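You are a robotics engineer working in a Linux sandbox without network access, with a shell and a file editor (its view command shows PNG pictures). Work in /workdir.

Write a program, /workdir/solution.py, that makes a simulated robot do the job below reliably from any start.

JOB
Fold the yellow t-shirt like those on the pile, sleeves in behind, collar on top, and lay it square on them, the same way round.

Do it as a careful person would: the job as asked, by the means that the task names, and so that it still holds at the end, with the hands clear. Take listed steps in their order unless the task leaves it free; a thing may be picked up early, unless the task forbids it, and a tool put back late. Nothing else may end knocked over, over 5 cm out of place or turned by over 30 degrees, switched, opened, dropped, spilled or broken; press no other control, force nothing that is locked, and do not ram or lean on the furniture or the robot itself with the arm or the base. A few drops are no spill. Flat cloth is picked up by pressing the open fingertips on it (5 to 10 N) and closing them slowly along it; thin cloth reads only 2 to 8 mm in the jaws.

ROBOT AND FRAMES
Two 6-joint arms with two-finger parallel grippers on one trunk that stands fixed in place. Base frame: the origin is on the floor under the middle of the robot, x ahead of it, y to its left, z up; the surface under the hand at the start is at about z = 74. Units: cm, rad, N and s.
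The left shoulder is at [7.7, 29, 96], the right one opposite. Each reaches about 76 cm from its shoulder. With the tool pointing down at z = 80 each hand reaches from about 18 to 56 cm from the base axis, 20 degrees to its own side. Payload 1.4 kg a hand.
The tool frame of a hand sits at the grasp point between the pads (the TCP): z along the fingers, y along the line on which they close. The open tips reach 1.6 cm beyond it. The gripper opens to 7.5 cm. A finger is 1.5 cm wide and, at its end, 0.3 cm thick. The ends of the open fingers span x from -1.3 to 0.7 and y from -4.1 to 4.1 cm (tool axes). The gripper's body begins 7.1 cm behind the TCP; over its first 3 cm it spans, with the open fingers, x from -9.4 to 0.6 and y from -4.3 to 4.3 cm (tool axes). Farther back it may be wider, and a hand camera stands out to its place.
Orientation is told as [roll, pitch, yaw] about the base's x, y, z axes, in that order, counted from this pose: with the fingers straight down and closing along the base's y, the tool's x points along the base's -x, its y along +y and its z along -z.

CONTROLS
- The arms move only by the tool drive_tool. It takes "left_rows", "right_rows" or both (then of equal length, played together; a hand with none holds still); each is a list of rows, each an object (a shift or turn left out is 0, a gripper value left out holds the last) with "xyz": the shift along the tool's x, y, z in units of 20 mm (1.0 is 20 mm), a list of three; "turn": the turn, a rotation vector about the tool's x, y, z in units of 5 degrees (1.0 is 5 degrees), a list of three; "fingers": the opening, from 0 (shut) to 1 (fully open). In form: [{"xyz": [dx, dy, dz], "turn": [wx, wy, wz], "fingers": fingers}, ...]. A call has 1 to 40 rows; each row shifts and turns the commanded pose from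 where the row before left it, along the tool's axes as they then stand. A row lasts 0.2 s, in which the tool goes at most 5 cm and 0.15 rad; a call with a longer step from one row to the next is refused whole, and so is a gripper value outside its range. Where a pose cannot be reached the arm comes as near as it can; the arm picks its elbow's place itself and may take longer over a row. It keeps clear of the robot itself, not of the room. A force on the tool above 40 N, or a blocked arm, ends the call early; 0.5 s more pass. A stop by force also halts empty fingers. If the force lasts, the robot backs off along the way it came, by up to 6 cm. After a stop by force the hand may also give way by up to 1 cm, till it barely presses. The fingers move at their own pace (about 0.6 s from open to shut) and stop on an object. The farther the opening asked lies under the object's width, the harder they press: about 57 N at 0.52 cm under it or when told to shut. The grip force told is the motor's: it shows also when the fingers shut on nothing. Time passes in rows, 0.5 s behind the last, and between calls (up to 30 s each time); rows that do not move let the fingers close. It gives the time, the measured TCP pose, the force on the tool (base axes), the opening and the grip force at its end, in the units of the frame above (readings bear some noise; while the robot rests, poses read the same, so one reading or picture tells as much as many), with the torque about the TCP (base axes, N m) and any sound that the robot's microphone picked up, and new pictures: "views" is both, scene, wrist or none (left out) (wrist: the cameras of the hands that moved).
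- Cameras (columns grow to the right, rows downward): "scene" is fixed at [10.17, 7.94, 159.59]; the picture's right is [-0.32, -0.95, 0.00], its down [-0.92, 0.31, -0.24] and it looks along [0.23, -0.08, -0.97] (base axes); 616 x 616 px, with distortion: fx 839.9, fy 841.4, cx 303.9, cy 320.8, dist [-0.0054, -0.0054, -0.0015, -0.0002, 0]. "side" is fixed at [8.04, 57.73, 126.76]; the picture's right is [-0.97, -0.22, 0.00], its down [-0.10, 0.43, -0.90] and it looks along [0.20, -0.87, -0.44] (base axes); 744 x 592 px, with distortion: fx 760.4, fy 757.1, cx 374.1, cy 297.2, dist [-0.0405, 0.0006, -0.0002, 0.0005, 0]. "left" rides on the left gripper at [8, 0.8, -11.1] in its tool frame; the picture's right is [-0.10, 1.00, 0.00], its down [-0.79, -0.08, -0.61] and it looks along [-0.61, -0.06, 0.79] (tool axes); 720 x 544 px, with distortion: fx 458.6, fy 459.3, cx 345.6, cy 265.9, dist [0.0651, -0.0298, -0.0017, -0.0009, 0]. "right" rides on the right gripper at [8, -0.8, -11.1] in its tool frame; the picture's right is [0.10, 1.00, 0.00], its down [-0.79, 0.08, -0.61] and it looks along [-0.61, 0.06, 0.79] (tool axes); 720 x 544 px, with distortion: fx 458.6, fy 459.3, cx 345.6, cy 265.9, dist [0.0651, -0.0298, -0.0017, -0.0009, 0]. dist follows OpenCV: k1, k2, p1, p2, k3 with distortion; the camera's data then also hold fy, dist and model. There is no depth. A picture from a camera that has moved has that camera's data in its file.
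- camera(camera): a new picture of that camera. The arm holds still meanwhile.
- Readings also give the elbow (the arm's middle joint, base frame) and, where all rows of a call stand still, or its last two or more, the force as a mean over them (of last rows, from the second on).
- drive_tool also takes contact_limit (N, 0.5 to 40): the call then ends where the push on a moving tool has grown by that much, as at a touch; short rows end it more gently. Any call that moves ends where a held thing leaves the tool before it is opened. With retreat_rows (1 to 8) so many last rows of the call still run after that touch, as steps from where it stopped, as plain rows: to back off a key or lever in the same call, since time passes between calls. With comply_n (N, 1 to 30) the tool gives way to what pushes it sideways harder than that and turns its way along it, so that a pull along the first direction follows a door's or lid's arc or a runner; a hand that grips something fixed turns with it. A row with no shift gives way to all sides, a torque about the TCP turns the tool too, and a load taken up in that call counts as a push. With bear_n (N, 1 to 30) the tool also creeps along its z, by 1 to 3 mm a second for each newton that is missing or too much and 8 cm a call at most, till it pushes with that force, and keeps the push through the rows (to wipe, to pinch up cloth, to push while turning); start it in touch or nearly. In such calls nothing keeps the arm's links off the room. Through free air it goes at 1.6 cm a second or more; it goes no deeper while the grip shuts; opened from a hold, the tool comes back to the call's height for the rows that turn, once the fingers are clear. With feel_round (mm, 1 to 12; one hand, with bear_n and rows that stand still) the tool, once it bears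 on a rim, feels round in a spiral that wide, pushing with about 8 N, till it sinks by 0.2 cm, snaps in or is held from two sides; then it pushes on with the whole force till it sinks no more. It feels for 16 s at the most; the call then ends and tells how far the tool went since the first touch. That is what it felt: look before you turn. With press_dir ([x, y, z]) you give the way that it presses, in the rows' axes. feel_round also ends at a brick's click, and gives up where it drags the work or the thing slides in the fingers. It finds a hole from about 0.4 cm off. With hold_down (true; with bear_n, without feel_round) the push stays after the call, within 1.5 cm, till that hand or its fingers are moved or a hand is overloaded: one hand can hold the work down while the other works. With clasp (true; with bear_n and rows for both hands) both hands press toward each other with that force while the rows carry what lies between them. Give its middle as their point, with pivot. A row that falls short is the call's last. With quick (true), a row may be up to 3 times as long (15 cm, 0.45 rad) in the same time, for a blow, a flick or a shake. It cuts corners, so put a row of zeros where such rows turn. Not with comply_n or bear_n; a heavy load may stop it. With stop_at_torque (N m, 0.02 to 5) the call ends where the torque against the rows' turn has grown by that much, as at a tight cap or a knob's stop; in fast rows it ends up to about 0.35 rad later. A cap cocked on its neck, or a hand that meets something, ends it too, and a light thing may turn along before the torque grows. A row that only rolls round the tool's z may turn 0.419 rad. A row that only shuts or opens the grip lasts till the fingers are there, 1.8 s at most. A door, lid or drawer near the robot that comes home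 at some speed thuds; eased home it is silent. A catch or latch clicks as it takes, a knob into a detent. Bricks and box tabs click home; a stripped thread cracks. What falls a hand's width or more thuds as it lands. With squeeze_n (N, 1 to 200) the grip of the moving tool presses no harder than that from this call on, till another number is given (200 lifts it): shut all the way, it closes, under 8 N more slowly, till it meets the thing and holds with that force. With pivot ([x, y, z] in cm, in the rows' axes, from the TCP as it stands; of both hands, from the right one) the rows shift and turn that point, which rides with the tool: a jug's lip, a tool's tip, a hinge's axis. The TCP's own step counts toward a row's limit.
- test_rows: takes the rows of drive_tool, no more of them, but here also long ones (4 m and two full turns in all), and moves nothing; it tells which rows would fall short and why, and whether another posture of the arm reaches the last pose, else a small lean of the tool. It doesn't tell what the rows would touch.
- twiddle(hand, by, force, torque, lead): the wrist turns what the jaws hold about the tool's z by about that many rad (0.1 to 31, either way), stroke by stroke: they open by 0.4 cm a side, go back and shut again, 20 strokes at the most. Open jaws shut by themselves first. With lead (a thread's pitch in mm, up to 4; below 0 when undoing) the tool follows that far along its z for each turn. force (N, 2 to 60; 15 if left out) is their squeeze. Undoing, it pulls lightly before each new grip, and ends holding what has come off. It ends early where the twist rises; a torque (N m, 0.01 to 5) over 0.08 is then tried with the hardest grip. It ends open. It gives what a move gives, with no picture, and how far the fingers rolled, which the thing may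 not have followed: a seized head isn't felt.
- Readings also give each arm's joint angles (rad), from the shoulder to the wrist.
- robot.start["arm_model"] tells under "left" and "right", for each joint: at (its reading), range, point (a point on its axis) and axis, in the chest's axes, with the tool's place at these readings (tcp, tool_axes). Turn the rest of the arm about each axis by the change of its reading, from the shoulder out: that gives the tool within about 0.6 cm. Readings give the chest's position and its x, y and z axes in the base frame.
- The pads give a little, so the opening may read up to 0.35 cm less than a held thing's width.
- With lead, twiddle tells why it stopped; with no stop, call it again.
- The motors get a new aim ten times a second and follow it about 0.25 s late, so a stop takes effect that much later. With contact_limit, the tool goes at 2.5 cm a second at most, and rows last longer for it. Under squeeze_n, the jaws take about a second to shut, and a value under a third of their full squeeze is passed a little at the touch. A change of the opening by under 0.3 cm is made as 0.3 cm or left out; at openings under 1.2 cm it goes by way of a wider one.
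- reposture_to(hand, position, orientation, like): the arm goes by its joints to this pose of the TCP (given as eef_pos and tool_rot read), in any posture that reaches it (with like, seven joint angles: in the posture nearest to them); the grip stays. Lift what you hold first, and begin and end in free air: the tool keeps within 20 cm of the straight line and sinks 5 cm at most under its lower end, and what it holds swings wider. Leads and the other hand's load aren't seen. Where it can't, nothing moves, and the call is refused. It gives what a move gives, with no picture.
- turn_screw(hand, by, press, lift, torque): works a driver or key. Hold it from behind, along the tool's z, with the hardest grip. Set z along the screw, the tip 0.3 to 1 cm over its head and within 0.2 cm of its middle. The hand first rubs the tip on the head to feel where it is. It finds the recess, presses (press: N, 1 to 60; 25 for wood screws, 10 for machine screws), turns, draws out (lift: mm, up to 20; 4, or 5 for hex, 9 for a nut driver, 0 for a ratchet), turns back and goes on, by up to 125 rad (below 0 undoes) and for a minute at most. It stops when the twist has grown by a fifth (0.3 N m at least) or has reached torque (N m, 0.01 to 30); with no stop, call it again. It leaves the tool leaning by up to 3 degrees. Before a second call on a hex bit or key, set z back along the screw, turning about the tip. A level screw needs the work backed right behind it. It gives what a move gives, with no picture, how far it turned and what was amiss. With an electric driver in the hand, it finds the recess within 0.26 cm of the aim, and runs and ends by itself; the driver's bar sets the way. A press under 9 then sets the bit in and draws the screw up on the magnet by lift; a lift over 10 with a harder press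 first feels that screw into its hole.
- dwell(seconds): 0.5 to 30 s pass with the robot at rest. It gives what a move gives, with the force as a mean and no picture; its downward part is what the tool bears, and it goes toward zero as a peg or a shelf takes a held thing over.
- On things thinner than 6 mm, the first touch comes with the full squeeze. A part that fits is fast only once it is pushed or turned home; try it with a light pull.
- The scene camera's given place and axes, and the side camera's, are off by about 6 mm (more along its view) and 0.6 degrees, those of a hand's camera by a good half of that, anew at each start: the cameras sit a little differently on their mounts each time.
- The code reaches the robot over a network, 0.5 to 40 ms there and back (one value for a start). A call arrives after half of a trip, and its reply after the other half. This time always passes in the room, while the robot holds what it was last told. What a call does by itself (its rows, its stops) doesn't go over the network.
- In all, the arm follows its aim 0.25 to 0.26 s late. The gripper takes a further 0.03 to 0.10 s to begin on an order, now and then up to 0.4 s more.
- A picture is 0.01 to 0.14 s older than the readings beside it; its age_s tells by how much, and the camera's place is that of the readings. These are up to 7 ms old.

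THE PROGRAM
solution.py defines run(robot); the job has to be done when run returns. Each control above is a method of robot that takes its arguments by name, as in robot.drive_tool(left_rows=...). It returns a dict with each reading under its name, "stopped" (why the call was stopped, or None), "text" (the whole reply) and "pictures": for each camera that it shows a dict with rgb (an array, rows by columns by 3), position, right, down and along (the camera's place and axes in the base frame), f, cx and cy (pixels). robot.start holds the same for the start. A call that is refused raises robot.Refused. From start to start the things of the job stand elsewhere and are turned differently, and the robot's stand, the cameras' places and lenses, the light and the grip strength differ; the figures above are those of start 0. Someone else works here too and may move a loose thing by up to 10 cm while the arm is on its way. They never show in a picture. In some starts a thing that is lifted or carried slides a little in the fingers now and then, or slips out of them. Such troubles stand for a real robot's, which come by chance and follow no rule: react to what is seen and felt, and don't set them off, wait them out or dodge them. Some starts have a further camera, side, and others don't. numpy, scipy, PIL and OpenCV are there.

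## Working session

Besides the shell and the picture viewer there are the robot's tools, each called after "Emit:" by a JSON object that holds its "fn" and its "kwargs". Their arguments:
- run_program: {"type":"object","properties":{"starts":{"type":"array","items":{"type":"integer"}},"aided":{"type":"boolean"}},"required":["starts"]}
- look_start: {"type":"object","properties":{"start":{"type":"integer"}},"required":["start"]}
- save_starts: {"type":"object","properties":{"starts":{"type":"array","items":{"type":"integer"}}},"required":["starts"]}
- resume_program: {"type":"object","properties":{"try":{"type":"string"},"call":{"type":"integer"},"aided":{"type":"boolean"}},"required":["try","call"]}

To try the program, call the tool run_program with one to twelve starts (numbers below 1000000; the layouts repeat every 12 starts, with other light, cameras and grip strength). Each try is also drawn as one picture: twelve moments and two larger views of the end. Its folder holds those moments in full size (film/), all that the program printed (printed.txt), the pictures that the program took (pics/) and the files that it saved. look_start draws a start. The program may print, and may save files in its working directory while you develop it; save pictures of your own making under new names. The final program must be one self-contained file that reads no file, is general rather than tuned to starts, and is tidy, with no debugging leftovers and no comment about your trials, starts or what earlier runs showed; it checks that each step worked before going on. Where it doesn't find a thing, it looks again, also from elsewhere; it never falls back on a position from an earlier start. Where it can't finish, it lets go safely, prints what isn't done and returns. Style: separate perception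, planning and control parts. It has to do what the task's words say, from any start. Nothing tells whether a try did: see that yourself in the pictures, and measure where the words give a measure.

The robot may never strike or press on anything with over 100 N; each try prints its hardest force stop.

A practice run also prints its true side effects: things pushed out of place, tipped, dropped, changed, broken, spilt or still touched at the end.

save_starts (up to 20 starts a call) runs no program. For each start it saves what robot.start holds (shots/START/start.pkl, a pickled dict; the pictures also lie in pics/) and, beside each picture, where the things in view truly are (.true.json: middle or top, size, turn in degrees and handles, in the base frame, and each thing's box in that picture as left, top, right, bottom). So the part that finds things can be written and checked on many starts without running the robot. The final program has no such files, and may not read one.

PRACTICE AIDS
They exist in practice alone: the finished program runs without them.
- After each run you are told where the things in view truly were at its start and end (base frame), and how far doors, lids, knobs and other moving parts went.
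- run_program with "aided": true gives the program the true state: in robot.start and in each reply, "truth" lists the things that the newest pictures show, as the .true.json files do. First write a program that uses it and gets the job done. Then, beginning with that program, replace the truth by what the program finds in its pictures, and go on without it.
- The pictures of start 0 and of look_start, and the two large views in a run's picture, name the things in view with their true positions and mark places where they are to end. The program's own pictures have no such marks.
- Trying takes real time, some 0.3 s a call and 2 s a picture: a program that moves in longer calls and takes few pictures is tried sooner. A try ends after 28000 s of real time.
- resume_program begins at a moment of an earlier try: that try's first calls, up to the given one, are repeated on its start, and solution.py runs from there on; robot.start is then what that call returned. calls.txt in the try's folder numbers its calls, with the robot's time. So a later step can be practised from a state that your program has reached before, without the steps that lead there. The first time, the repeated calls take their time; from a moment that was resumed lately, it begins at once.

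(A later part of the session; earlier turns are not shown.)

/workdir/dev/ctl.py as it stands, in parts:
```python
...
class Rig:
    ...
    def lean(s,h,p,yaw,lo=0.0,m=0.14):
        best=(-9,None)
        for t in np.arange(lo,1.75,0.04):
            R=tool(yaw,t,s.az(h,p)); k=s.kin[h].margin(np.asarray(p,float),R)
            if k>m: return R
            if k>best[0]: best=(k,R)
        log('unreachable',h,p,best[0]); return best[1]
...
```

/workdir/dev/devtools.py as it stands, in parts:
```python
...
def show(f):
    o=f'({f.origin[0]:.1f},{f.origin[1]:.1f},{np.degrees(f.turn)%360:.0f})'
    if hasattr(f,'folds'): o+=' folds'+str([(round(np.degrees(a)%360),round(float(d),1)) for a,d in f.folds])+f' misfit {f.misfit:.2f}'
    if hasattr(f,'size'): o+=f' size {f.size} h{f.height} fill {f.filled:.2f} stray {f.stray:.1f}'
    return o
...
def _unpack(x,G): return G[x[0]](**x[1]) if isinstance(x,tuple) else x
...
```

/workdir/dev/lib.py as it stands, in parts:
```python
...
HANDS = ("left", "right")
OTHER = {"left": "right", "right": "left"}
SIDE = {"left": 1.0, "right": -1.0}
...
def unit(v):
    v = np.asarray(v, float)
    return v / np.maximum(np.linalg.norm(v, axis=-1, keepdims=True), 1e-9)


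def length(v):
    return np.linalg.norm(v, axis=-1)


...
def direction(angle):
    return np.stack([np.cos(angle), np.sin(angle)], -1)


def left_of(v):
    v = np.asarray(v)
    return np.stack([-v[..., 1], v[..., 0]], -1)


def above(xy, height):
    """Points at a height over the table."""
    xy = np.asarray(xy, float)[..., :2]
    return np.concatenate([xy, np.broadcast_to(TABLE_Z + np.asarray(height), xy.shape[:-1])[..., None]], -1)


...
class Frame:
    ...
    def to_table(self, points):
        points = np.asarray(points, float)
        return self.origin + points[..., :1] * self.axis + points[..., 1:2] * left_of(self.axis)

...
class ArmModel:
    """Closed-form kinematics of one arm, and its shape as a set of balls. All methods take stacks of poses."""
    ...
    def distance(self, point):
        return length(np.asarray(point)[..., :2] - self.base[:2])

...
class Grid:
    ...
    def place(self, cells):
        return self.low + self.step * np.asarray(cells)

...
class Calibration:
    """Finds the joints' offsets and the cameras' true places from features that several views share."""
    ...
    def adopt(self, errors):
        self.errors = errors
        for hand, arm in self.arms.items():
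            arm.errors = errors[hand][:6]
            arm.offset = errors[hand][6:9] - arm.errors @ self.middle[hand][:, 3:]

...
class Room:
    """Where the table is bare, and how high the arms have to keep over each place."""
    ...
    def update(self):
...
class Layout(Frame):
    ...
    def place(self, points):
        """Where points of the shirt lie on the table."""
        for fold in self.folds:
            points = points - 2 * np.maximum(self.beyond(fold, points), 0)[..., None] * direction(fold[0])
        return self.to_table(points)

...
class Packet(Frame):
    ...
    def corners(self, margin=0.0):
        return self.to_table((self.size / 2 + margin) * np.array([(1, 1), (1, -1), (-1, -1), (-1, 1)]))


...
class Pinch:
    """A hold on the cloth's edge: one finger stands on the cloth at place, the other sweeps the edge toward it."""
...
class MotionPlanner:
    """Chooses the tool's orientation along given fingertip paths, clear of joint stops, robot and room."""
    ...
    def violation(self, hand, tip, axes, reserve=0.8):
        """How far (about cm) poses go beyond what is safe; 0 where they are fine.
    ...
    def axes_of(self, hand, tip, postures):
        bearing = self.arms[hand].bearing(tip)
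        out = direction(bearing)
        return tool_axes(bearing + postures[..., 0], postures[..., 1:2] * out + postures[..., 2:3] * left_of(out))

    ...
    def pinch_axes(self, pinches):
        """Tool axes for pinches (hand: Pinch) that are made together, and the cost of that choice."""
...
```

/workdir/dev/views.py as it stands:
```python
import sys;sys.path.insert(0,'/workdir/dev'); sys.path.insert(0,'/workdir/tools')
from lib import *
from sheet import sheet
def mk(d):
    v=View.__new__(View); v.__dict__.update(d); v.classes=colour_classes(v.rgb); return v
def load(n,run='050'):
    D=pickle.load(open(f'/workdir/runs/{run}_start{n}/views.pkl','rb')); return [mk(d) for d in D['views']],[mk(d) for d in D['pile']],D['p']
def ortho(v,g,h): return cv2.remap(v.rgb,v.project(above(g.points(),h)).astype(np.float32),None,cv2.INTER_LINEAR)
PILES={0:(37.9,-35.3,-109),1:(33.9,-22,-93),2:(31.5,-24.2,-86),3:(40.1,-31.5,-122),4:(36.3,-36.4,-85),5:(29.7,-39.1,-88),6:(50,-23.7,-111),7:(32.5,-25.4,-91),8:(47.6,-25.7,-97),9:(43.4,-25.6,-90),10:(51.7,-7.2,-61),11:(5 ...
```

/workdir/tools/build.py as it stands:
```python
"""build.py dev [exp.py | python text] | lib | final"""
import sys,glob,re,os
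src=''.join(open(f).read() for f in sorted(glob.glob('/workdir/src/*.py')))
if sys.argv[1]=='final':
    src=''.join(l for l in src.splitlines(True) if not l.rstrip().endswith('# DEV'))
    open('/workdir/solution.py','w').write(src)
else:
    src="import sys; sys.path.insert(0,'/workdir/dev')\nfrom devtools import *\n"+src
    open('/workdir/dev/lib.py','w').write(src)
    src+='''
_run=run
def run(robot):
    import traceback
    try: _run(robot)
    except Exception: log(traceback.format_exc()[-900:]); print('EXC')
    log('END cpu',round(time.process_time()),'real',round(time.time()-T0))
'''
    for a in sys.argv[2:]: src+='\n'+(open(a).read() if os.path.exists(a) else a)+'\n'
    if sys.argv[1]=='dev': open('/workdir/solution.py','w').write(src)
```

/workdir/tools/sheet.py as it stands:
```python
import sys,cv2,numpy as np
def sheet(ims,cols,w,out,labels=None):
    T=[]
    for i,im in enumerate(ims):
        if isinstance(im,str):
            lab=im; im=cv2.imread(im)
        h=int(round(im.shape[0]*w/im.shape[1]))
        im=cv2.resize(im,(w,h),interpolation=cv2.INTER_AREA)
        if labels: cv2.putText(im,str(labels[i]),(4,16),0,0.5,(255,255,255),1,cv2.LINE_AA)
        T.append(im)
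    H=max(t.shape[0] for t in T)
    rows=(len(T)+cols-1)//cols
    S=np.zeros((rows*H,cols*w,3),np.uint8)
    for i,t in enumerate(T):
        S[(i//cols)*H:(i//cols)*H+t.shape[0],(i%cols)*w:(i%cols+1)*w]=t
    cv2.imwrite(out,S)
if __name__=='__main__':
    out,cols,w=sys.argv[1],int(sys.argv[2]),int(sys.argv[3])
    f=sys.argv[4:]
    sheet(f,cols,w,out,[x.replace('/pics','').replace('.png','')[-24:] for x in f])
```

```bash
cd /workdir; cat dev/sites.py | head -30; cat > dev/maps.py <<'E'
import sys,glob,pickle; sys.path.insert(0,'/workdir/dev'); sys.path.insert(0,'/workdir/tools')
from lib import *
import devtools
def make(n):
    S=pickle.load(open(f'/workdir/dev/models/{n}.pkl','rb')); s=pickle.load(open(sorted(glob.glob(f'/workdir/runs/051_start{n}/state0*.pkl'))[1],'rb'))
    models={h:ArmModel(S,h) for h in HANDS}; room=Room(); room.seen=s['seen']; room.pile=devtools._unpack(s['pile'],globals()); room.update()
    Calibration(models).adopt(s['errors']); return MotionPlanner(models,room)
def canvas(room,k=3):
    im=np.dstack([np.clip((room.heights-74)*12,0,200),(room.margin>0)*120,(room.margin>0)*60]).astype(np.uint8)[10:105,25:160][::-1,::-1]
    im=cv2.resize(im,None,fx=k,fy=k,interpolation=0); px=lambda p:(int((69.5-p[1])*k),int((94.5-p[0])*k))
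    def poly(P,c,closed=True): cv2.polylines(im,[np.array([px(p) for p in P])],closed,c,1)
    poly(room.pile.corners(),(0,0,255)); poly([room.pile.origin,room.pile.to_table((9,0))],(0,0,255))
    for s in (1,-1): poly(np.array([7.7,29*s])+62*direction(np.linspace(-1.6,1.6,30)),(128,128,128),False)
    poly([(24,-60),(24,60)],(128,128,128)); return im,poly
if __name__=='__main__':
    from sheet import sheet
    sheet([canvas(make(n).room)[0] for n in range(12)],4,405,'/workdir/v/a.jpg',[str(n) for n in range(12)])
E
python3 tools/build.py lib; python3 dev/maps.py
```

```text
import sys;sys.path.insert(0,'/workdir/dev')
from views import *
def make(n):
    S=pickle.load(open(f'/workdir/shots/{n}/start.pkl','rb')); M={h:ArmModel(S,h) for h in HANDS}; room=Room()
    room.seen=pickle.load(open(f'/workdir/runs/{"019" if n==3 else "050"}_start{n}/state.pkl','rb'))['seen']; x,y,t=PILES[n]
    room.pile=Packet(np.array([x,y]),np.radians(t+90),np.array([19,17.]),6); room.update(); return MotionPlanner(M,room)
if __name__=='__main__':
  T=[];L=[]
  for n in range(12):
    pl=make(n); t0=time.time(); S=Sites(pl); o=f'{n:2d} '; g=pl.room.GRID
    im=cv2.resize(np.dstack([(pl.room.heights-74)*3,(pl.room.margin>0)*90,pl.room.margin*0]).clip(0,255).astype(np.uint8),None,fx=3,fy=3,interpolation=0)
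    def box(f,c,col):
        (a,b),(c,d)=c; cv2.polylines(im,[(g.cells(f.to_table([(a,b),(c,b),(c,d),(a,d)]))[:,::-1]*3).astype(np.int32)],True,col)
    for name,lay,H,gap,c,col in (('Al',BY_ONE_TIP,['left'],0,1,(255,255,255)),('Ar',BY_ONE_TIP,['right'],0,1,None),('B',BY_BOTH_ENDS,HANDS,46,1,(255,255,0)),('C+',BY_CORNERS,HANDS,28,1,None),('C-',BY_CORNERS,HANDS,28,-1,None),('D+',BY_FLAP_LINE,HANDS,31,1,(0,255,255)),('D-',BY_FLAP_LINE,HANDS,31,-1,(0,128,255))):
        f,k=S.lane(lay,H,gap,c); o+=f'{name}({f.origin[0]:.0f},{f.origin[1]:.0f},{np.degrees(f.turn):.0f}){k:.1f} '
        if col: box(f,np.array(lay.cover)*[1,c],col)
    for t in (100,260):
        f,k=S.halving_site(Packet(np.array([40,10.]),np.radians(t),np.array([37.5,17.3]),1)); o+=f'F({f.origin[0]:.0f},{f.origin[1]:.0f},{np.degrees(f.turn):.0f}){k:.1f} '; box(f,((-19,-9),(19,9)),(255,0,255))
    print(o,round(time.time()-t0,1)); T.append(im[::-1,::-1][:330,40:460].copy()); L.append(str(n))
  sheet(T,4,420,'/workdir/v/a.jpg',L)
```

View /workdir/v/a.jpg

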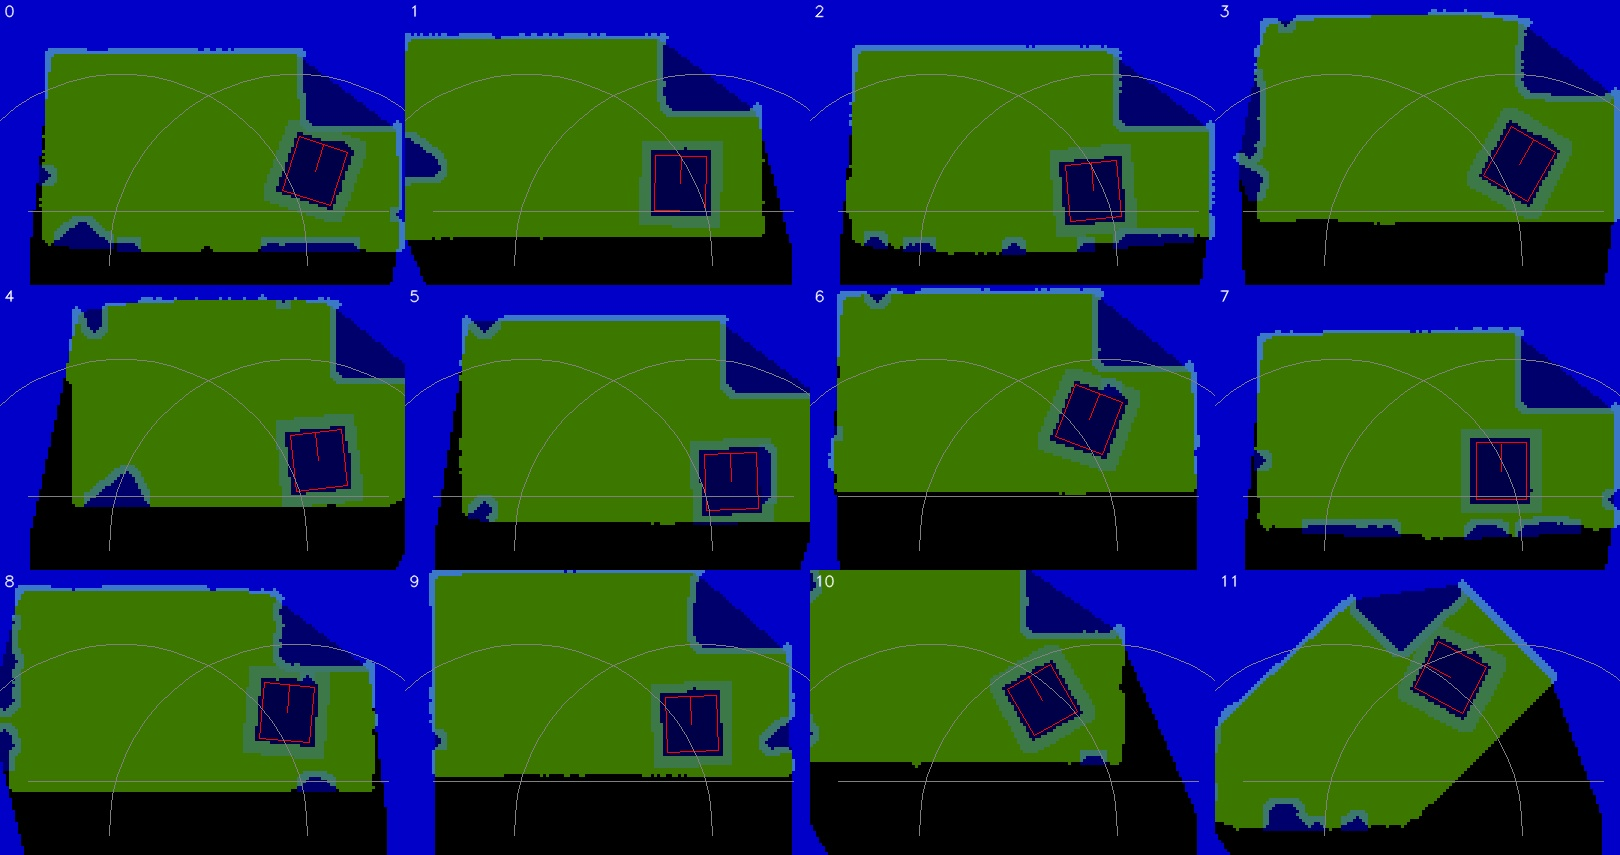

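```bash
cd /workdir; for s in 8 1 6 5 10 11; do echo "=== $s"; grep -n -B4 -E "TROUBLE (a move|the shirt slip)" runs/051_start$s/log.txt | cut -c1-330; done
```

```text
=== 8
238-t=376.1 (21s) r:[ 48. -11.3 74.2] e[ 0.1 -0.2 0. ] 0.6d F[-3. -2. 5.] w0.13  
239-  HELD [0.29, 0.13] 29.1
240-t=377.7 (16s) l:[50.6 18. 78.2] e[ 0.4 0.1 -0.6] 1.2d F[ 3. -1. -1.] w0.21 r:[ 47.7 -11.2 78.5] e[-0.2 -0.1 -0.7] 0.4d F[ 1. -1. -4.] w0.13  
241-t=380.9 (21s) l:[ 57.6 21.8 105.5] e[0. 0. 0.] 0.0d F[-1. -1. -2.] w0.21 r:[ 57.  -7.4 105.4] e[0. 0. 0.] 0.0d F[-0. -0. -2.] w0.0 stopped in row 10 (right hand): the held thing left the tool; the commanded pose 
242:  TROUBLE a move ended early: stopped in row 10 (right hand): the held thing left the tool; the commanded pose is now the measured one
=== 1
135-t=225.2 (21s) r:[47.4 2.3 74.4] e[ 0.5 -0.8 -0. ] 1.5d F[-3. -4. 8.] w0.06  
136-  HELD [0.2, 0.06] 30.1
137-t=226.3 (5s) l:[39. 31.6 78.5] e[ 0.  0.5 -0.4] 1.1d F[ 0. -0. -2.] w0.2 r:[47.8 2.7 78.5] e[ 0.5 -0.2 -0.5] 1.4d F[3. 3. 0.] w0.05  
138-t=229.6 (13s) l:[ 56.6 25.6 111. ] e[-0.4 0.5 0. ] 0.7d F[-4. 1. -4.] w0.2 r:[ 57.  -5. 110.6] e[-0.  0.1 -0.4] 1.4d F[5. 2. 2.] w0.02  
139:  TROUBLE the shirt slipped out of the fingers
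=== 6
206-t=346.5 (15s) l:[46.9 35. 74. ] e[ 0.6 1.1 -0. ] 1.5d F[4. 2. 7.] w0.1  
207-  HELD [0.1] 0.0
208-  LAY one tip (38.0,-2.0,70)
209-t=347.8 (5s) l:[46.7 34.4 77.6] e[0. 0. 0.] 0.0d F[ 1. 0. -1.] w0.0 stopped in row 3 (left hand): the held thing left the tool; the commanded pose i 
210:  TROUBLE a move ended early: stopped in row 3 (left hand): the held thing left the tool; the commanded pose is now the measured one
=== 5
76-t=128.9 (13s) r:[ 49. -16.5 118.9] e[-0.4 -0.2 -0.5] 2.0d F[2. 1. 2.] w0.22  
77-t=134.2 (24s) r:[29.2 22.7 76. ] e[0.6 0.3 0.3] 1.8d F[-2. -4. 0.] w0.22  
78-t=135.5 (6s) r:[29.1 22.7 76. ] e[0.5 0.4 0.3] 1.6d F[-2. -5. 1.] w2.52  
79-t=136.8 (4s) r:[29. 22.5 79.2] e[0. 0. 0.] 0.0d F[ 0. 0. -1.] w2.52  {'right hand out of reach, approached as far as the arm can': "row 4 (row 4: the arm can't take that pose from this posture; short by 1.3 cm and 0.0 rad)"}
80:  TROUBLE a move ended early: row 4 (row 4: the arm can't take that pose from this posture; short by 1.3 cm and 0.0 rad)
=== 10
92-t=166.7 (19s) l:[40.7 40.4 74.1] e[-0.3 -0.1 0. ] 1.3d F[-4. 0. 7.] w0.22  
93-t=170.8 (18s) r:[41.8 16.6 75.2] e[ 0.7 0.7 -0.1] 2.6d F[-2. -2. 12.] w0.22  
94-  HELD [0.22, 0.22] 25.3
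95-t=172.0 (7s) l:[41.2 40.7 78.5] e[0. 0. 0.] 0.0d F[-0. -1. -2.] w0.22 r:[41.2 15.3 76.6] e[0. 0. 0.] 0.0d F[ 0. 1. -2.] w0.22  {'right hand out of reach, approached as far as the arm can': "row 3 (row 3: the arm can't take that pose from this posture; short by 1.7 cm and 0.0 rad)"}
96:  TROUBLE a move ended early: row 3 (row 3: the arm can't take that pose from this posture; short by 1.7 cm and 0.0 rad)
--
148-  close right [-1.6 -0.4] 0.37
149-t=255.0 (3s) l:[53.9 53.5 77.6] e[-0.2 0.2 0.5] 0.7d F[-2. -2. 1.] w3.84 r:[52.6 20.2 77.2] e[0.5 0.2 0.4] 2.2d F[-5. -4. 1.] w3.75  
150-t=259.4 (10s) l:[54.1 52.3 74.2] e[ 0.2 0.9 -0. ] 1.4d F[4. 3. 8.] w0.23  
151-t=263.6 (17s) r:[53. 22.7 74.8] e[0. 0. 0.] 0.0d F[0. 0. 4.] w0.16  {'right hand out of reach, approached as far as the arm can': 'row 18 (row 18: the arm is stretched; short by 0.0 cm and 0.0 rad)'}
152:  TROUBLE a move ended early: row 18 (row 18: the arm is stretched; short by 0.0 cm and 0.0 rad)
=== 11
291-t=492.6 (3s) l:[ 71.7 20.7 118.2] e[-0.2 -0.1 0.2] 1.0d F[-5. -0. -4.] w0.17 r:[ 49.2  1.6 117.1] e[ 0.1 -0. -0.6] 1.2d F[4. 3. 3.] w0.17  
292-t=493.4 (2s) l:[ 72.2 21. 118.4] e[-0.2 -0.2 0.4] 1.2d F[-5. 1. -2.] w0.17 r:[ 48.8  1.2 117.1] e[ 0.2 0. -0.5] 1.1d F[3. 3. 3.] w0.17  
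293-t=494.1 (2s) l:[ 72.7 21.4 118.6] e[-0.2 -0.2 0.6] 1.5d F[-2. -1. -1.] w0.17 r:[ 48.4  0.9 117.2] e[ 0.3 0. -0.4] 0.9d F[3. 3. 3.] w0.17  
294-t=494.9 (2s) l:[ 72.6 21.4 118.2] e[0. 0. 0.] 0.0d F[-2. -0. -0.] w0.17 r:[ 48.  0.5 117.2] e[0. 0. 0.] 0.0d F[4. 2. 2.] w0.17  {'left hand out of reach, approached as far as the arm can': 'row 1 (row 1: the arm is stretched; short by 0.5 cm and 0.0 rad)'}
295:  TROUBLE a move ended early: row 1 (row 1: the arm is stretched; short by 0.5 cm and 0.0 rad)
```

```bash
cd /workdir; sed -n 222,252p runs/051_start8/log.txt | cut -c1-240; ls runs/051_start8/film; python3 tools/sheet.py v/a.jpg 4 380 $(ls runs/051_start8/film/* | tail -8); grep -h HELD runs/051_start*/log.txt | tr -d '[],' | awk '{for(i=2;i<NF;i++) print int($i*20)/20}' | sort -n | uniq -c | tr '\n' ';'
```

```text
  HELD [0.21, 0.0] 29.4
t=354.2 (6s) l:[50.3 18.4 74. ] e[0.5 0.5 0. ] 1.4d F[-4. 4. 7.] w2.47 r:[ 48.2 -11.2 75. ] e[0.2 0. 0. ] 0.9d F[ 0. -1. 1.] w2.5  
t=355.6 (4s) l:[50.5 18.2 78.1] e[ 0.4 0.2 -0.6] 1.6d F[ 0. 0. -1.] w2.5 r:[ 48.2 -11.1 79.4] e[ 0.1 0.1 -0.6] 0.7d F[ 0. 1. -0.] w2.5  
  TROUBLE a pinch took no hold
STEP spread t 355.6 call 253
t=359.6 (3s) l:[28.2 44.2 99.3] e[ 0.2 0.2 -0.7] 1.4d F[ 1. 0. -1.] w7.46 r:[ 27.8 -43.9 99.7] e[-0.2 0.1 -0.3] 1.3d F[-0. -0. -2.] w7.49  
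  SURVEY 10 area 1038 t 359.6 cpu 45 real 782
  LAYOUT (38.9,5.3,85) folds[(94, 13.4)] misfit 0.79 [42.3 12.9] False
  LAY flap (28.0,8.0,0) 1
  pinch {'left': (array([49.9, 17.7]), 0.0, array([0., 0.])), 'right': (array([ 47.3, -11.2]), 0.0, array([ 6., -1.]))} 0.03
t=365.2 (6s) l:[50. 19.6 78.9] e[-0. -0.1 0.1] 1.6d F[-5. 1. 0.] w7.46 r:[ 46.4 -13.4 79.3] e[-0.8 -0.3 0.5] 2.1d F[0. 1. 8.] w7.49  
t=365.9 (1s) l:[50.1 19.5 78.9] e[ 0. -0.1 0.1] 1.2d F[-3. 1. 1.] w7.46 r:[ 46.5 -13.4 79.2] e[-0.7 -0.3 0.4] 1.4d F[ 2. 1. 10.] w7.49  
  close left [-0.3  0. ] 0.7
  close right [0.1 0.1] 0.79
t=367.2 (3s) l:[50.4 19.7 76.9] e[ 0.1 -0.1 0.1] 0.8d F[-3. 1. 1.] w3.77 r:[ 47.2 -12.8 76.9] e[-0.5 0.2 0.1] 0.8d F[-3. 1. 1.] w3.8  
t=371.9 (17s) l:[50.6 18.2 74. ] e[ 0.5 0.4 -0. ] 1.2d F[-4. 3. 6.] w0.29  
t=376.1 (21s) r:[ 48. -11.3 74.2] e[ 0.1 -0.2 0. ] 0.6d F[-3. -2. 5.] w0.13  
  HELD [0.29, 0.13] 29.1
t=377.7 (16s) l:[50.6 18. 78.2] e[ 0.4 0.1 -0.6] 1.2d F[ 3. -1. -1.] w0.21 r:[ 47.7 -11.2 78.5] e[-0.2 -0.1 -0.7] 0.4d F[ 1. -1. -4.] w0.13  
t=380.9 (21s) l:[ 57.6 21.8 105.5] e[0. 0. 0.] 0.0d F[-1. -1. -2.] w0.21 r:[ 57.  -7.4 105.4] e[0. 0. 0.] 0.0d F[-0. -0. -2.] w0.0 stopped in row 10 (right hand): the held thing left the tool; the commanded pose 
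  TROUBLE a move ended early: stopped in row 10 (right hand): the held thing left the tool; the commanded pose is now the measured one
t=381.8 (5s) r:[ 57.  -7.4 105.3] e[-0. -0. -0.1] 0.1d F[-0. 1. -2.] w2.5  
t=383.1 (6s) r:[ 57.4 -7.2 110.4] e[0. 0. 0.] 0.0d F[-0. 0. -0.] w2.5  {'right hand out of reach, approached as far as the arm can': "row 4 (row 4: the arm can't take that pose from this posture; short by 0.8 cm and 0.0 rad)"}
t=384.5 (7s) l:[ 57.6 21.8 105.6] e[ 0.1 -0.  0.1] 0.3d F[-3. 1. -2.] w2.52  
t=385.8 (4s) l:[ 58.1 21.8 110.1] e[0. 0. 0.] 0.0d F[-2. 0. -1.] w2.52  {'left hand out of reach, approached as far as the arm can': "row 4 (row 4: the arm can't take that pose from this posture; short by 1.0 cm and 0.0 rad)"}
UP for hand in hands}, speed=1.5)
    ~~~~~~~~~~~~~~~^^^^^^^^^^^^^^^^^^^^^^^^^^^^^^^^^^^^^^^^^^^^^
  File "solution.py", line 1360, in shift
    return self.play({hand: [(self.told[hand][0] + np.asarray(shift) * i / count, self.told[hand][1],
           ~~~~~~~~~^^^^^^^^^^^^^^^^^^^^^^^^^^^^^^^^^^^^^^^^^^^^^^^^^^^^^^^^^^^^^^^^^^^^^^^^^^^^^^^^^
                              fingers and fingers[hand])
00_0s.png
01_16s.png
02_42s.png
03_71s.png
04_93s.png
05_115s.png
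06_151s.png
07_182s.png
08_227s.png
09_286s.png
10_337s.png
11_386s.png
     23 0;      1 0.05;      2 0.1;     50 0.15;     91 0.2;     44 0.25;     18 0.3;      7 0.35;      2 0.4;      3 0.45;      4 0.5;      1 0.65;
```

View /workdir/v/a.jpg

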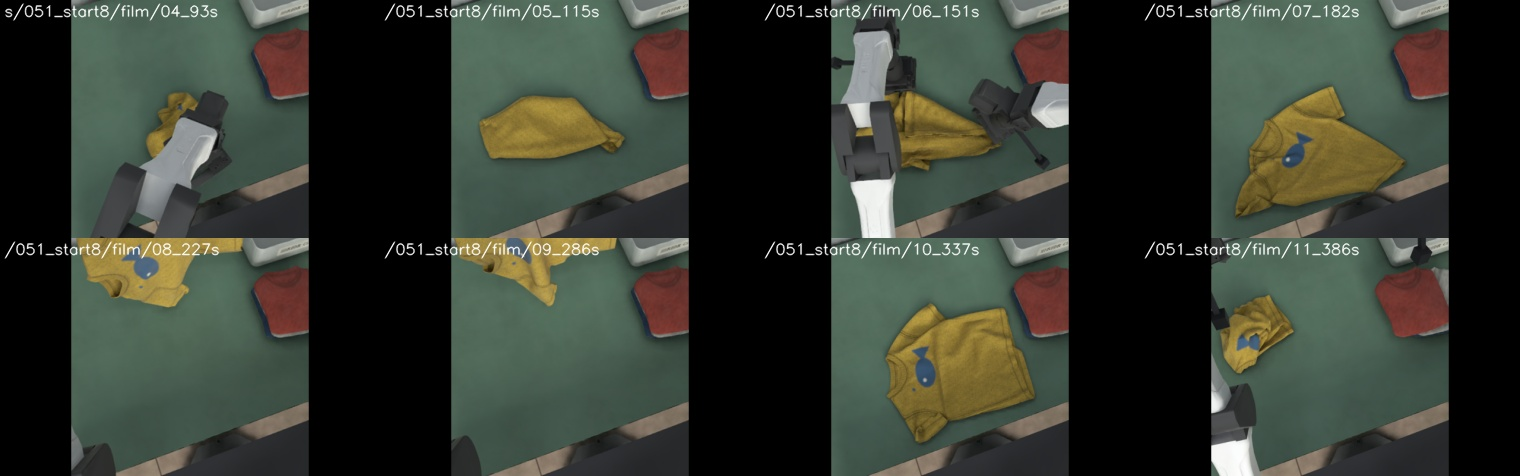

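```bash
cd /workdir; cat > dev/t1.py <<'E'
from maps import *
for n in range(12):
    pl=make(n); pile=pl.room.pile; o=f'{n:2d} {show(pile)[:22]:22s}'
    for hand in HANDS:
      for ahead in (4.6,8.5):
        p=pile.to_table((ahead,6.2*SIDE[hand])); tip=above(p,9.0); ax=pl.axes_of(hand,tip,pl.POSTURES); v=pl.violation(hand,tip,ax)
        ok=v<0.05; lean=np.degrees(length(pl.POSTURES[:,1:])); 
        o+=f' {hand[0]} d{pl.arms[hand].distance(p):.0f} '+(f'lean {lean[ok].min():3.0f}' if ok.any() else f'viol {v.min():.1f}')
    print(o)
print(pl.arms['left'].links)
E
python3 dev/t1.py
```

```text
 0 (37.4,-35.6,342) size  l d72 lean  44 l d75 lean  52 r d36 lean   4 r d40 lean   4
 1 (33.4,-22.4,359) size  l d56 lean  12 l d59 lean  20 r d32 lean   4 r d36 lean   4
 2 (30.9,-25.0,5) size [1 l d56 lean  12 l d58 lean  12 r d30 lean   4 r d34 lean   4
 3 (39.8,-32.1,330) size  l d72 lean  44 l d75 lean  59 r d36 lean   4 r d40 lean   4
 4 (36.0,-36.8,6) size [1 l d69 lean  44 l d71 lean  52 r d37 lean   4 r d41 lean   4
 5 (29.0,-39.4,2) size [1 l d69 lean  39 l d70 lean  44 r d32 lean   4 r d35 lean   4
 6 (49.5,-23.6,339) size  l d70 lean  44 l d74 lean  52 r d46 lean   4 r d49 lean   4
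 7 (32.5,-26.0,0) size [1 l d59 lean  12 l d61 lean  20 r d31 lean   4 r d35 lean   4
 8 (46.9,-26.2,355) size  l d68 lean  36 l d71 lean  44 r d45 lean   4 r d49 lean   4
 9 (43.1,-26.1,2) size [1 l d65 lean  28 l d67 lean  36 r d42 lean   4 r d46 lean   4
10 (51.1,-7.9,30) size [1 l d55 lean  12 l d57 lean  12 r d56 lean  12 r d59 lean  20
11 (58.7,-9.1,62) size [1 l d59 lean  20 l d59 lean  18 r d64 lean  28 r d67 lean  36
[[ 2.   0.   0. ]
 [ 0.   0.  26.4]
 [ 0.   0.  25.2]
 [ 0.   0.   7.4]
 [ 0.   0.   0. ]
 [ 4.4 -0.  16.6]]
```

```bash
cd /workdir; cat > dev/t2.py <<'E'
from maps import *
pl=make(4); pl.room.heights[:]=74; rng=np.random.default_rng(0); D=[]; t0=time.time()
while len(D)<500:
    m=np.array([rng.uniform(30,55),rng.uniform(-22,28)]); g=rng.uniform(12,30); a=rng.uniform(-1.9,1.9); e=left_of(direction(a))
    P={h:Pinch(m+SIDE[h]*g/2*e,direction(rng.uniform(0,6.3)),3.6,strictness=3) for h in HANDS}
    if min(p.place[0] for p in P.values())<25: continue
    solo=sum(pl.pinch_axes({h:P[h]})[1] for h in HANDS)
    if solo>3: continue
    c=pl.pinch_axes(P)[1]-solo; d=[]
    for h in HANDS:
        b=pl.arms[h].base[:2]; u=unit(P[h].middle-b); r=P[OTHER[h]].middle-P[h].middle
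        d.append(np.hypot(max(r@u,0),max(-SIDE[h]*(r@left_of(u)),0)) if r@u>0 else -SIDE[h]*(r@left_of(u)))
    D.append((min(d),g,c))
D=np.array(D); print(time.time()-t0)
for lo in range(-20,26,4):
    for g0,g1 in((12,18),(18,30)):
        c=D[(D[:,0]>=lo)&(D[:,0]<lo+4)&(D[:,1]>=g0)&(D[:,1]<g1),2]
        print(f'{lo:3d} g{g0} n{len(c):3d}',np.percentile(c,[25,50,75,90]).round(1) if len(c) else '',end='   ')
    print()
E
python3 dev/t2.py
```

```text
35.26337766647339
-20 g12 n  0    -20 g18 n  0    
-16 g12 n  0    -16 g18 n  0    
-12 g12 n  0    -12 g18 n  0    
 -8 g12 n  0     -8 g18 n  0    
 -4 g12 n  5 [ 5.4  8.7 17.1 19.8]    -4 g18 n  0    
  0 g12 n 12 [1.1 1.4 4.3 6.1]     0 g18 n  8 [1.4 1.7 2.7 4.3]   
  4 g12 n 14 [ 2.3  5.  13.2 17.6]     4 g18 n 23 [ 1.1  1.8  6.6 14.9]   
  8 g12 n 44 [1.1 1.6 3.  6.3]     8 g18 n 26 [1.  1.2 2.2 4.2]   
 12 g12 n 70 [0.7 0.9 1.1 1.9]    12 g18 n 34 [0.7 1.  1.9 3.6]   
 16 g12 n 35 [0.3 0.5 0.9 1.4]    16 g18 n 79 [0.3 0.5 0.9 1.6]   
 20 g12 n  3 [0.6 0.7 0.7 0.8]    20 g18 n 76 [0.1 0.2 0.4 0.6]   
 24 g12 n  0     24 g18 n 56 [0.  0.  0.1 0.3]   
```

```bash
cd /workdir && wc -l src/* tools/* dev/* && cat src/a_geometry.py src/b_cameras.py src/c1_scene.py
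```

```text
    249 src/a_geometry.py
    182 src/b_cameras.py
    126 src/c1_scene.py
    113 src/c2_shirt.py
     69 src/c3_pile.py
    223 src/d_motion.py
    286 src/e_tasks.py
    121 src/f_control.py
    207 src/g_skills.py
    211 src/h_job.py
     20 tools/brief.py
     19 tools/build.py
      4 tools/last.sh
      8 tools/pick.py
      3 tools/pics.sh
     20 tools/sheet.py
      3 tools/show.sh
      6 tools/sub.py
     28 tools/tops.py
      0 dev/__pycache__
     48 dev/ba.py
     52 dev/ba2.py
     68 dev/ba3.py
     68 dev/cal2.py
     37 dev/cal3.py
     24 dev/cal4.py
     10 dev/cal5.py
      8 dev/cal6.py
     31 dev/cam.py
     13 dev/chk.py
  13503 dev/col.npz
    136 dev/ctl.py
     28 dev/dbg1.py
    102 dev/devtools.py
      2 dev/err0.pkl
      0 dev/err1.pkl
      0 dev/err2.pkl
      1 dev/err3.pkl
      0 dev/err4.pkl
      0 dev/err5.pkl
      1 dev/err6.pkl
      0 dev/err7.pkl
      1 dev/err8.pkl
      2 dev/err9.pkl
     44 dev/fake.py
     20 dev/fit_test.py
     28 dev/fitcol.py
     25 dev/fitcol2.py
     36 dev/fitcol3.py
     38 dev/kin.py
   1789 dev/lib.py
     17 dev/maps.py
     36 dev/match.py
      0 dev/models
     23 dev/reach.py
     13 dev/shifts.py
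     19 dev/site.py
     16 dev/site2.py
     20 dev/sites.py
     26 dev/t.py
     10 dev/t1.py
     19 dev/t2.py
      9 dev/views.py
  18221 totalwc: dev/__pycache__: Is a directory
wc: dev/models: Is a directory
```

```bash
cd /workdir && cat src/c2_shirt.py src/c3_pile.py
```

```text
# ======================================================================================
# Perception: how the shirt lies
# ======================================================================================

def resample(polygon, count):
    closed = np.vstack([polygon, polygon[:1]])
    along = np.r_[0, np.cumsum(length(np.diff(closed, axis=0)))]
    steps = np.linspace(0, along[-1], count, endpoint=False)
    return np.stack([np.interp(steps, along, coordinate) for coordinate in closed.T], -1)


class Shirt:
    """The flat t-shirt, from its middle: so far toward the collar, so far to the side."""

    HEM, ARMPIT, CUFF, SHOULDER, COLLAR = np.array([(-19, 14.1), (2, 14.1), (7.5, 22.4), (14.4, 12.9), (18.7, 5.1)])
    HALF = np.array([HEM, ARMPIT, (0.6, 17.5), CUFF, SHOULDER, (17.6, 6.0), COLLAR, (17.7, 2.0)])
    OUTLINE = np.vstack([HALF, HALF[::-1] * [1, -1]])
    CHEST = np.array([8.0, 0.0])       # where the print is
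    GRID = Grid.around((0, 0), 65, 0.25)
    DEPTH = GRID.depth(GRID.fill(OUTLINE))
    EDGE = resample(OUTLINE, 110)


@dataclass
class Layout(Frame):
    """The shirt's pose on the table, and its folds in their order.

    A fold is a line in the shirt's frame: the heading of its normal, and its distance from the shirt's middle."""
    folds: np.ndarray
    misfit: float = 0.0

    @staticmethod
    def beyond(fold, points):
        return points @ direction(fold[0]) - fold[1]

    def place(self, points):
        """Where points of the shirt lie on the table."""
        for fold in self.folds:
            points = points - 2 * np.maximum(self.beyond(fold, points), 0)[..., None] * direction(fold[0])
        return self.to_table(points)

    def depth(self, points):
        """How far inside the folded shirt's outline points on the table lie."""
        def inside(local, folds):
            if not len(folds):
                return Shirt.GRID.sample(Shirt.DEPTH, local)
            beyond = self.beyond(folds[-1], local)
            mirrored = local - 2 * beyond[..., None] * direction(folds[-1][0])
            return np.minimum(np.maximum(inside(local, folds[:-1]), inside(mirrored, folds[:-1])), -beyond)
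        return inside(self.to_local(points), self.folds)

    def exposed(self, point):
        """Whether that point of the shirt is clear of the parts that a fold brings over or under it."""
        depths = [Shirt.GRID.sample(Shirt.DEPTH, point - 2 * self.beyond(fold, point) * direction(fold[0]))
                  for fold in self.folds if abs(self.beyond(fold, point)) > 4]
        return all(depth < -1 for depth in depths)

    def flat_at(self, point):
        return self.exposed(point) and all(self.beyond(fold, point) < -4 for fold in self.folds)

    def fitted(self, top):
        """The nearest layout that matches the outline in a top view."""
        def layout(values):
            return Layout(values[:2], values[2], values[3:].reshape(-1, 2))

        def misses(values):
            trial = layout(values)
            return np.r_[trial.depth(top.edge), np.minimum(top.grid.sample(top.depth, trial.place(Shirt.EDGE)), 0)]

        first = np.r_[self.origin, self.turn, np.ravel(self.folds)]
        scale = np.r_[1, 1, 0.05, np.tile([0.05, 1], len(self.folds))]
        result = optimize.least_squares(misses, first, x_scale=scale, loss="soft_l1", f_scale=0.7, max_nfev=25)
        found = layout(result.x)
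        found.misfit = math.sqrt(2 * result.cost / len(top.edge))
        return found


class Recogniser:
    """Explains the shirt's outline as that of a shirt that lies flat or is folded over once."""

    PATCH = Grid((-33, -33), (33, 33), 1.0)
    TURNS = np.radians(np.arange(0, 360, 10))

    def __init__(self):
        self.folds = [np.zeros((0, 2))] + [np.array([[angle, offset]]) for offset in (1.5, 5, 8.5, 12, 15.5)
                                           for angle in np.radians(np.arange(0, 360, 15))]
        points, self.centres, shapes = self.PATCH.points().reshape(-1, 2), [], []
        for folds in self.folds:
            layout = Layout(np.zeros(2), 0.0, folds)
            self.centres.append(points[layout.depth(points) > 0].mean(0))
            shapes.append(layout.depth(points + self.centres[-1]) > 0)
        self.shapes = np.array(shapes, np.float32)

    def layout(self, top):
        points = self.PATCH.points().reshape(-1, 2)
        frames = [np.array([direction(turn), left_of(direction(turn))]) for turn in self.TURNS]
        seen = np.array([top.grid.read(top.cloth, top.centre + points @ frame) for frame in frames], np.float32)
        common = seen @ self.shapes.T
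        overlap = common / (seen.sum(1)[:, None] + self.shapes.sum(1) - common)
        picks = [np.unravel_index(index, overlap.shape) for index in (-overlap).argsort(None)[:14]]
        picks.append((overlap[:, 0].argmax(), 0))
        layouts = [Layout(top.centre - self.centres[j] @ frames[i], self.TURNS[i], self.folds[j]).fitted(top)
                   for i, j in picks]
        return min(layouts, key=lambda layout: layout.misfit + 0.1 * len(layout.folds) + self.stray_print(layout, top))

    @staticmethod
    def stray_print(layout, top):
        """A penalty where the print shows far from the chest."""
        if top.print_at is None:
            return 0.0
        return 0.1 * max(0.0, length(layout.place(Shirt.CHEST) - top.print_at) - 5)


# ======================================================================================
# Perception: folded shirts
# ======================================================================================

@dataclass
class Packet(Frame):
    """The rectangle round a folded shirt, headed from its middle to its collar; height is that of its outline."""
    size: np.ndarray
    height: float
    filled: float = 1.0      # the share of the rectangle that the cloth covers
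    stray: float = 0.0       # how far cloth sticks out of it

    @classmethod
    def around(cls, top, turn):
        """The tightest rectangle round the cloth, headed about that way."""
        def box(angle):
            frame = Frame(top.centre, angle)
            edge = frame.to_local(top.edge)
            low, high = np.percentile(edge, [3, 97], axis=0)
            return cls(frame.to_table((low + high) / 2), angle, high - low, top.height,
                       top.area / np.prod(high - low), np.maximum(edge - high, low - edge).max())
        return max(map(box, turn + np.radians(np.arange(-45, 45))), key=lambda packet: packet.filled)

    def corners(self, margin=0.0):
        return self.to_table((self.size / 2 + margin) * np.array([(1, 1), (1, -1), (-1, -1), (-1, 1)]))


def find_patch(views, colour, height, allowed):
    """Roughly where most views show that colour, among the allowed cells of the room; None where they do not."""
    grid, votes = Room.GRID, 0
    for view in views:
        steep = unit(view.position - above(grid.points(), height))[..., 2] > 0.4
        votes = votes + (ndimage.binary_opening(view.from_above(grid, height)[0] == colour) & steep & allowed)
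    patch = largest_part(votes > 0.25 * votes.max())
    return grid.place(np.argwhere(patch).mean(0)) if grid.area(patch) > 30 else None


def top_of_stack(views, colour, near):
    """The top view of a folded shirt at an unknown height: that at which views from several sides agree."""
    coarse = Grid.around(near, 22, 0.3)

    def discord(height):
        classes = np.array([view.from_above(coarse, height)[0] for view in views])
        cloth, bare = (classes == colour).any(0), ((classes != colour) & (classes > UNKNOWN)).any(0)
        return (cloth & bare).sum() / (cloth.sum() + 1)

    heights = np.arange(1.0, 14.0, 0.5)
    top = TopView(Grid.around(near, 24, 0.15), heights[np.argmin([discord(height) for height in heights])], colour)
    for view in views:
        top.add(view)
    return top.finish()


def collar_evidence(top, packet):
    """How much darker than the rest the seams make the place where that packet would have its collar."""
    local = packet.to_local(top.points)
    inner = top.grid.read(top.depth, top.points) > 1.0
    neck = length(local - [packet.size[0] / 2 - 1, 0]) < 5.5
    seams = np.minimum(top.grid.read(top.pattern, top.points), 0) ** 2
    return seams[inner & neck].mean() / (seams[inner & ~neck].mean() + 1e-6)


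def pile_in(top):
    """The pile's top shirt, headed to its collar."""
    square = Packet.around(top, 0.0)
    return max((Packet.around(top, square.turn + quarter * np.pi / 2) for quarter in range(4)),
               key=lambda packet: collar_evidence(top, packet))
```

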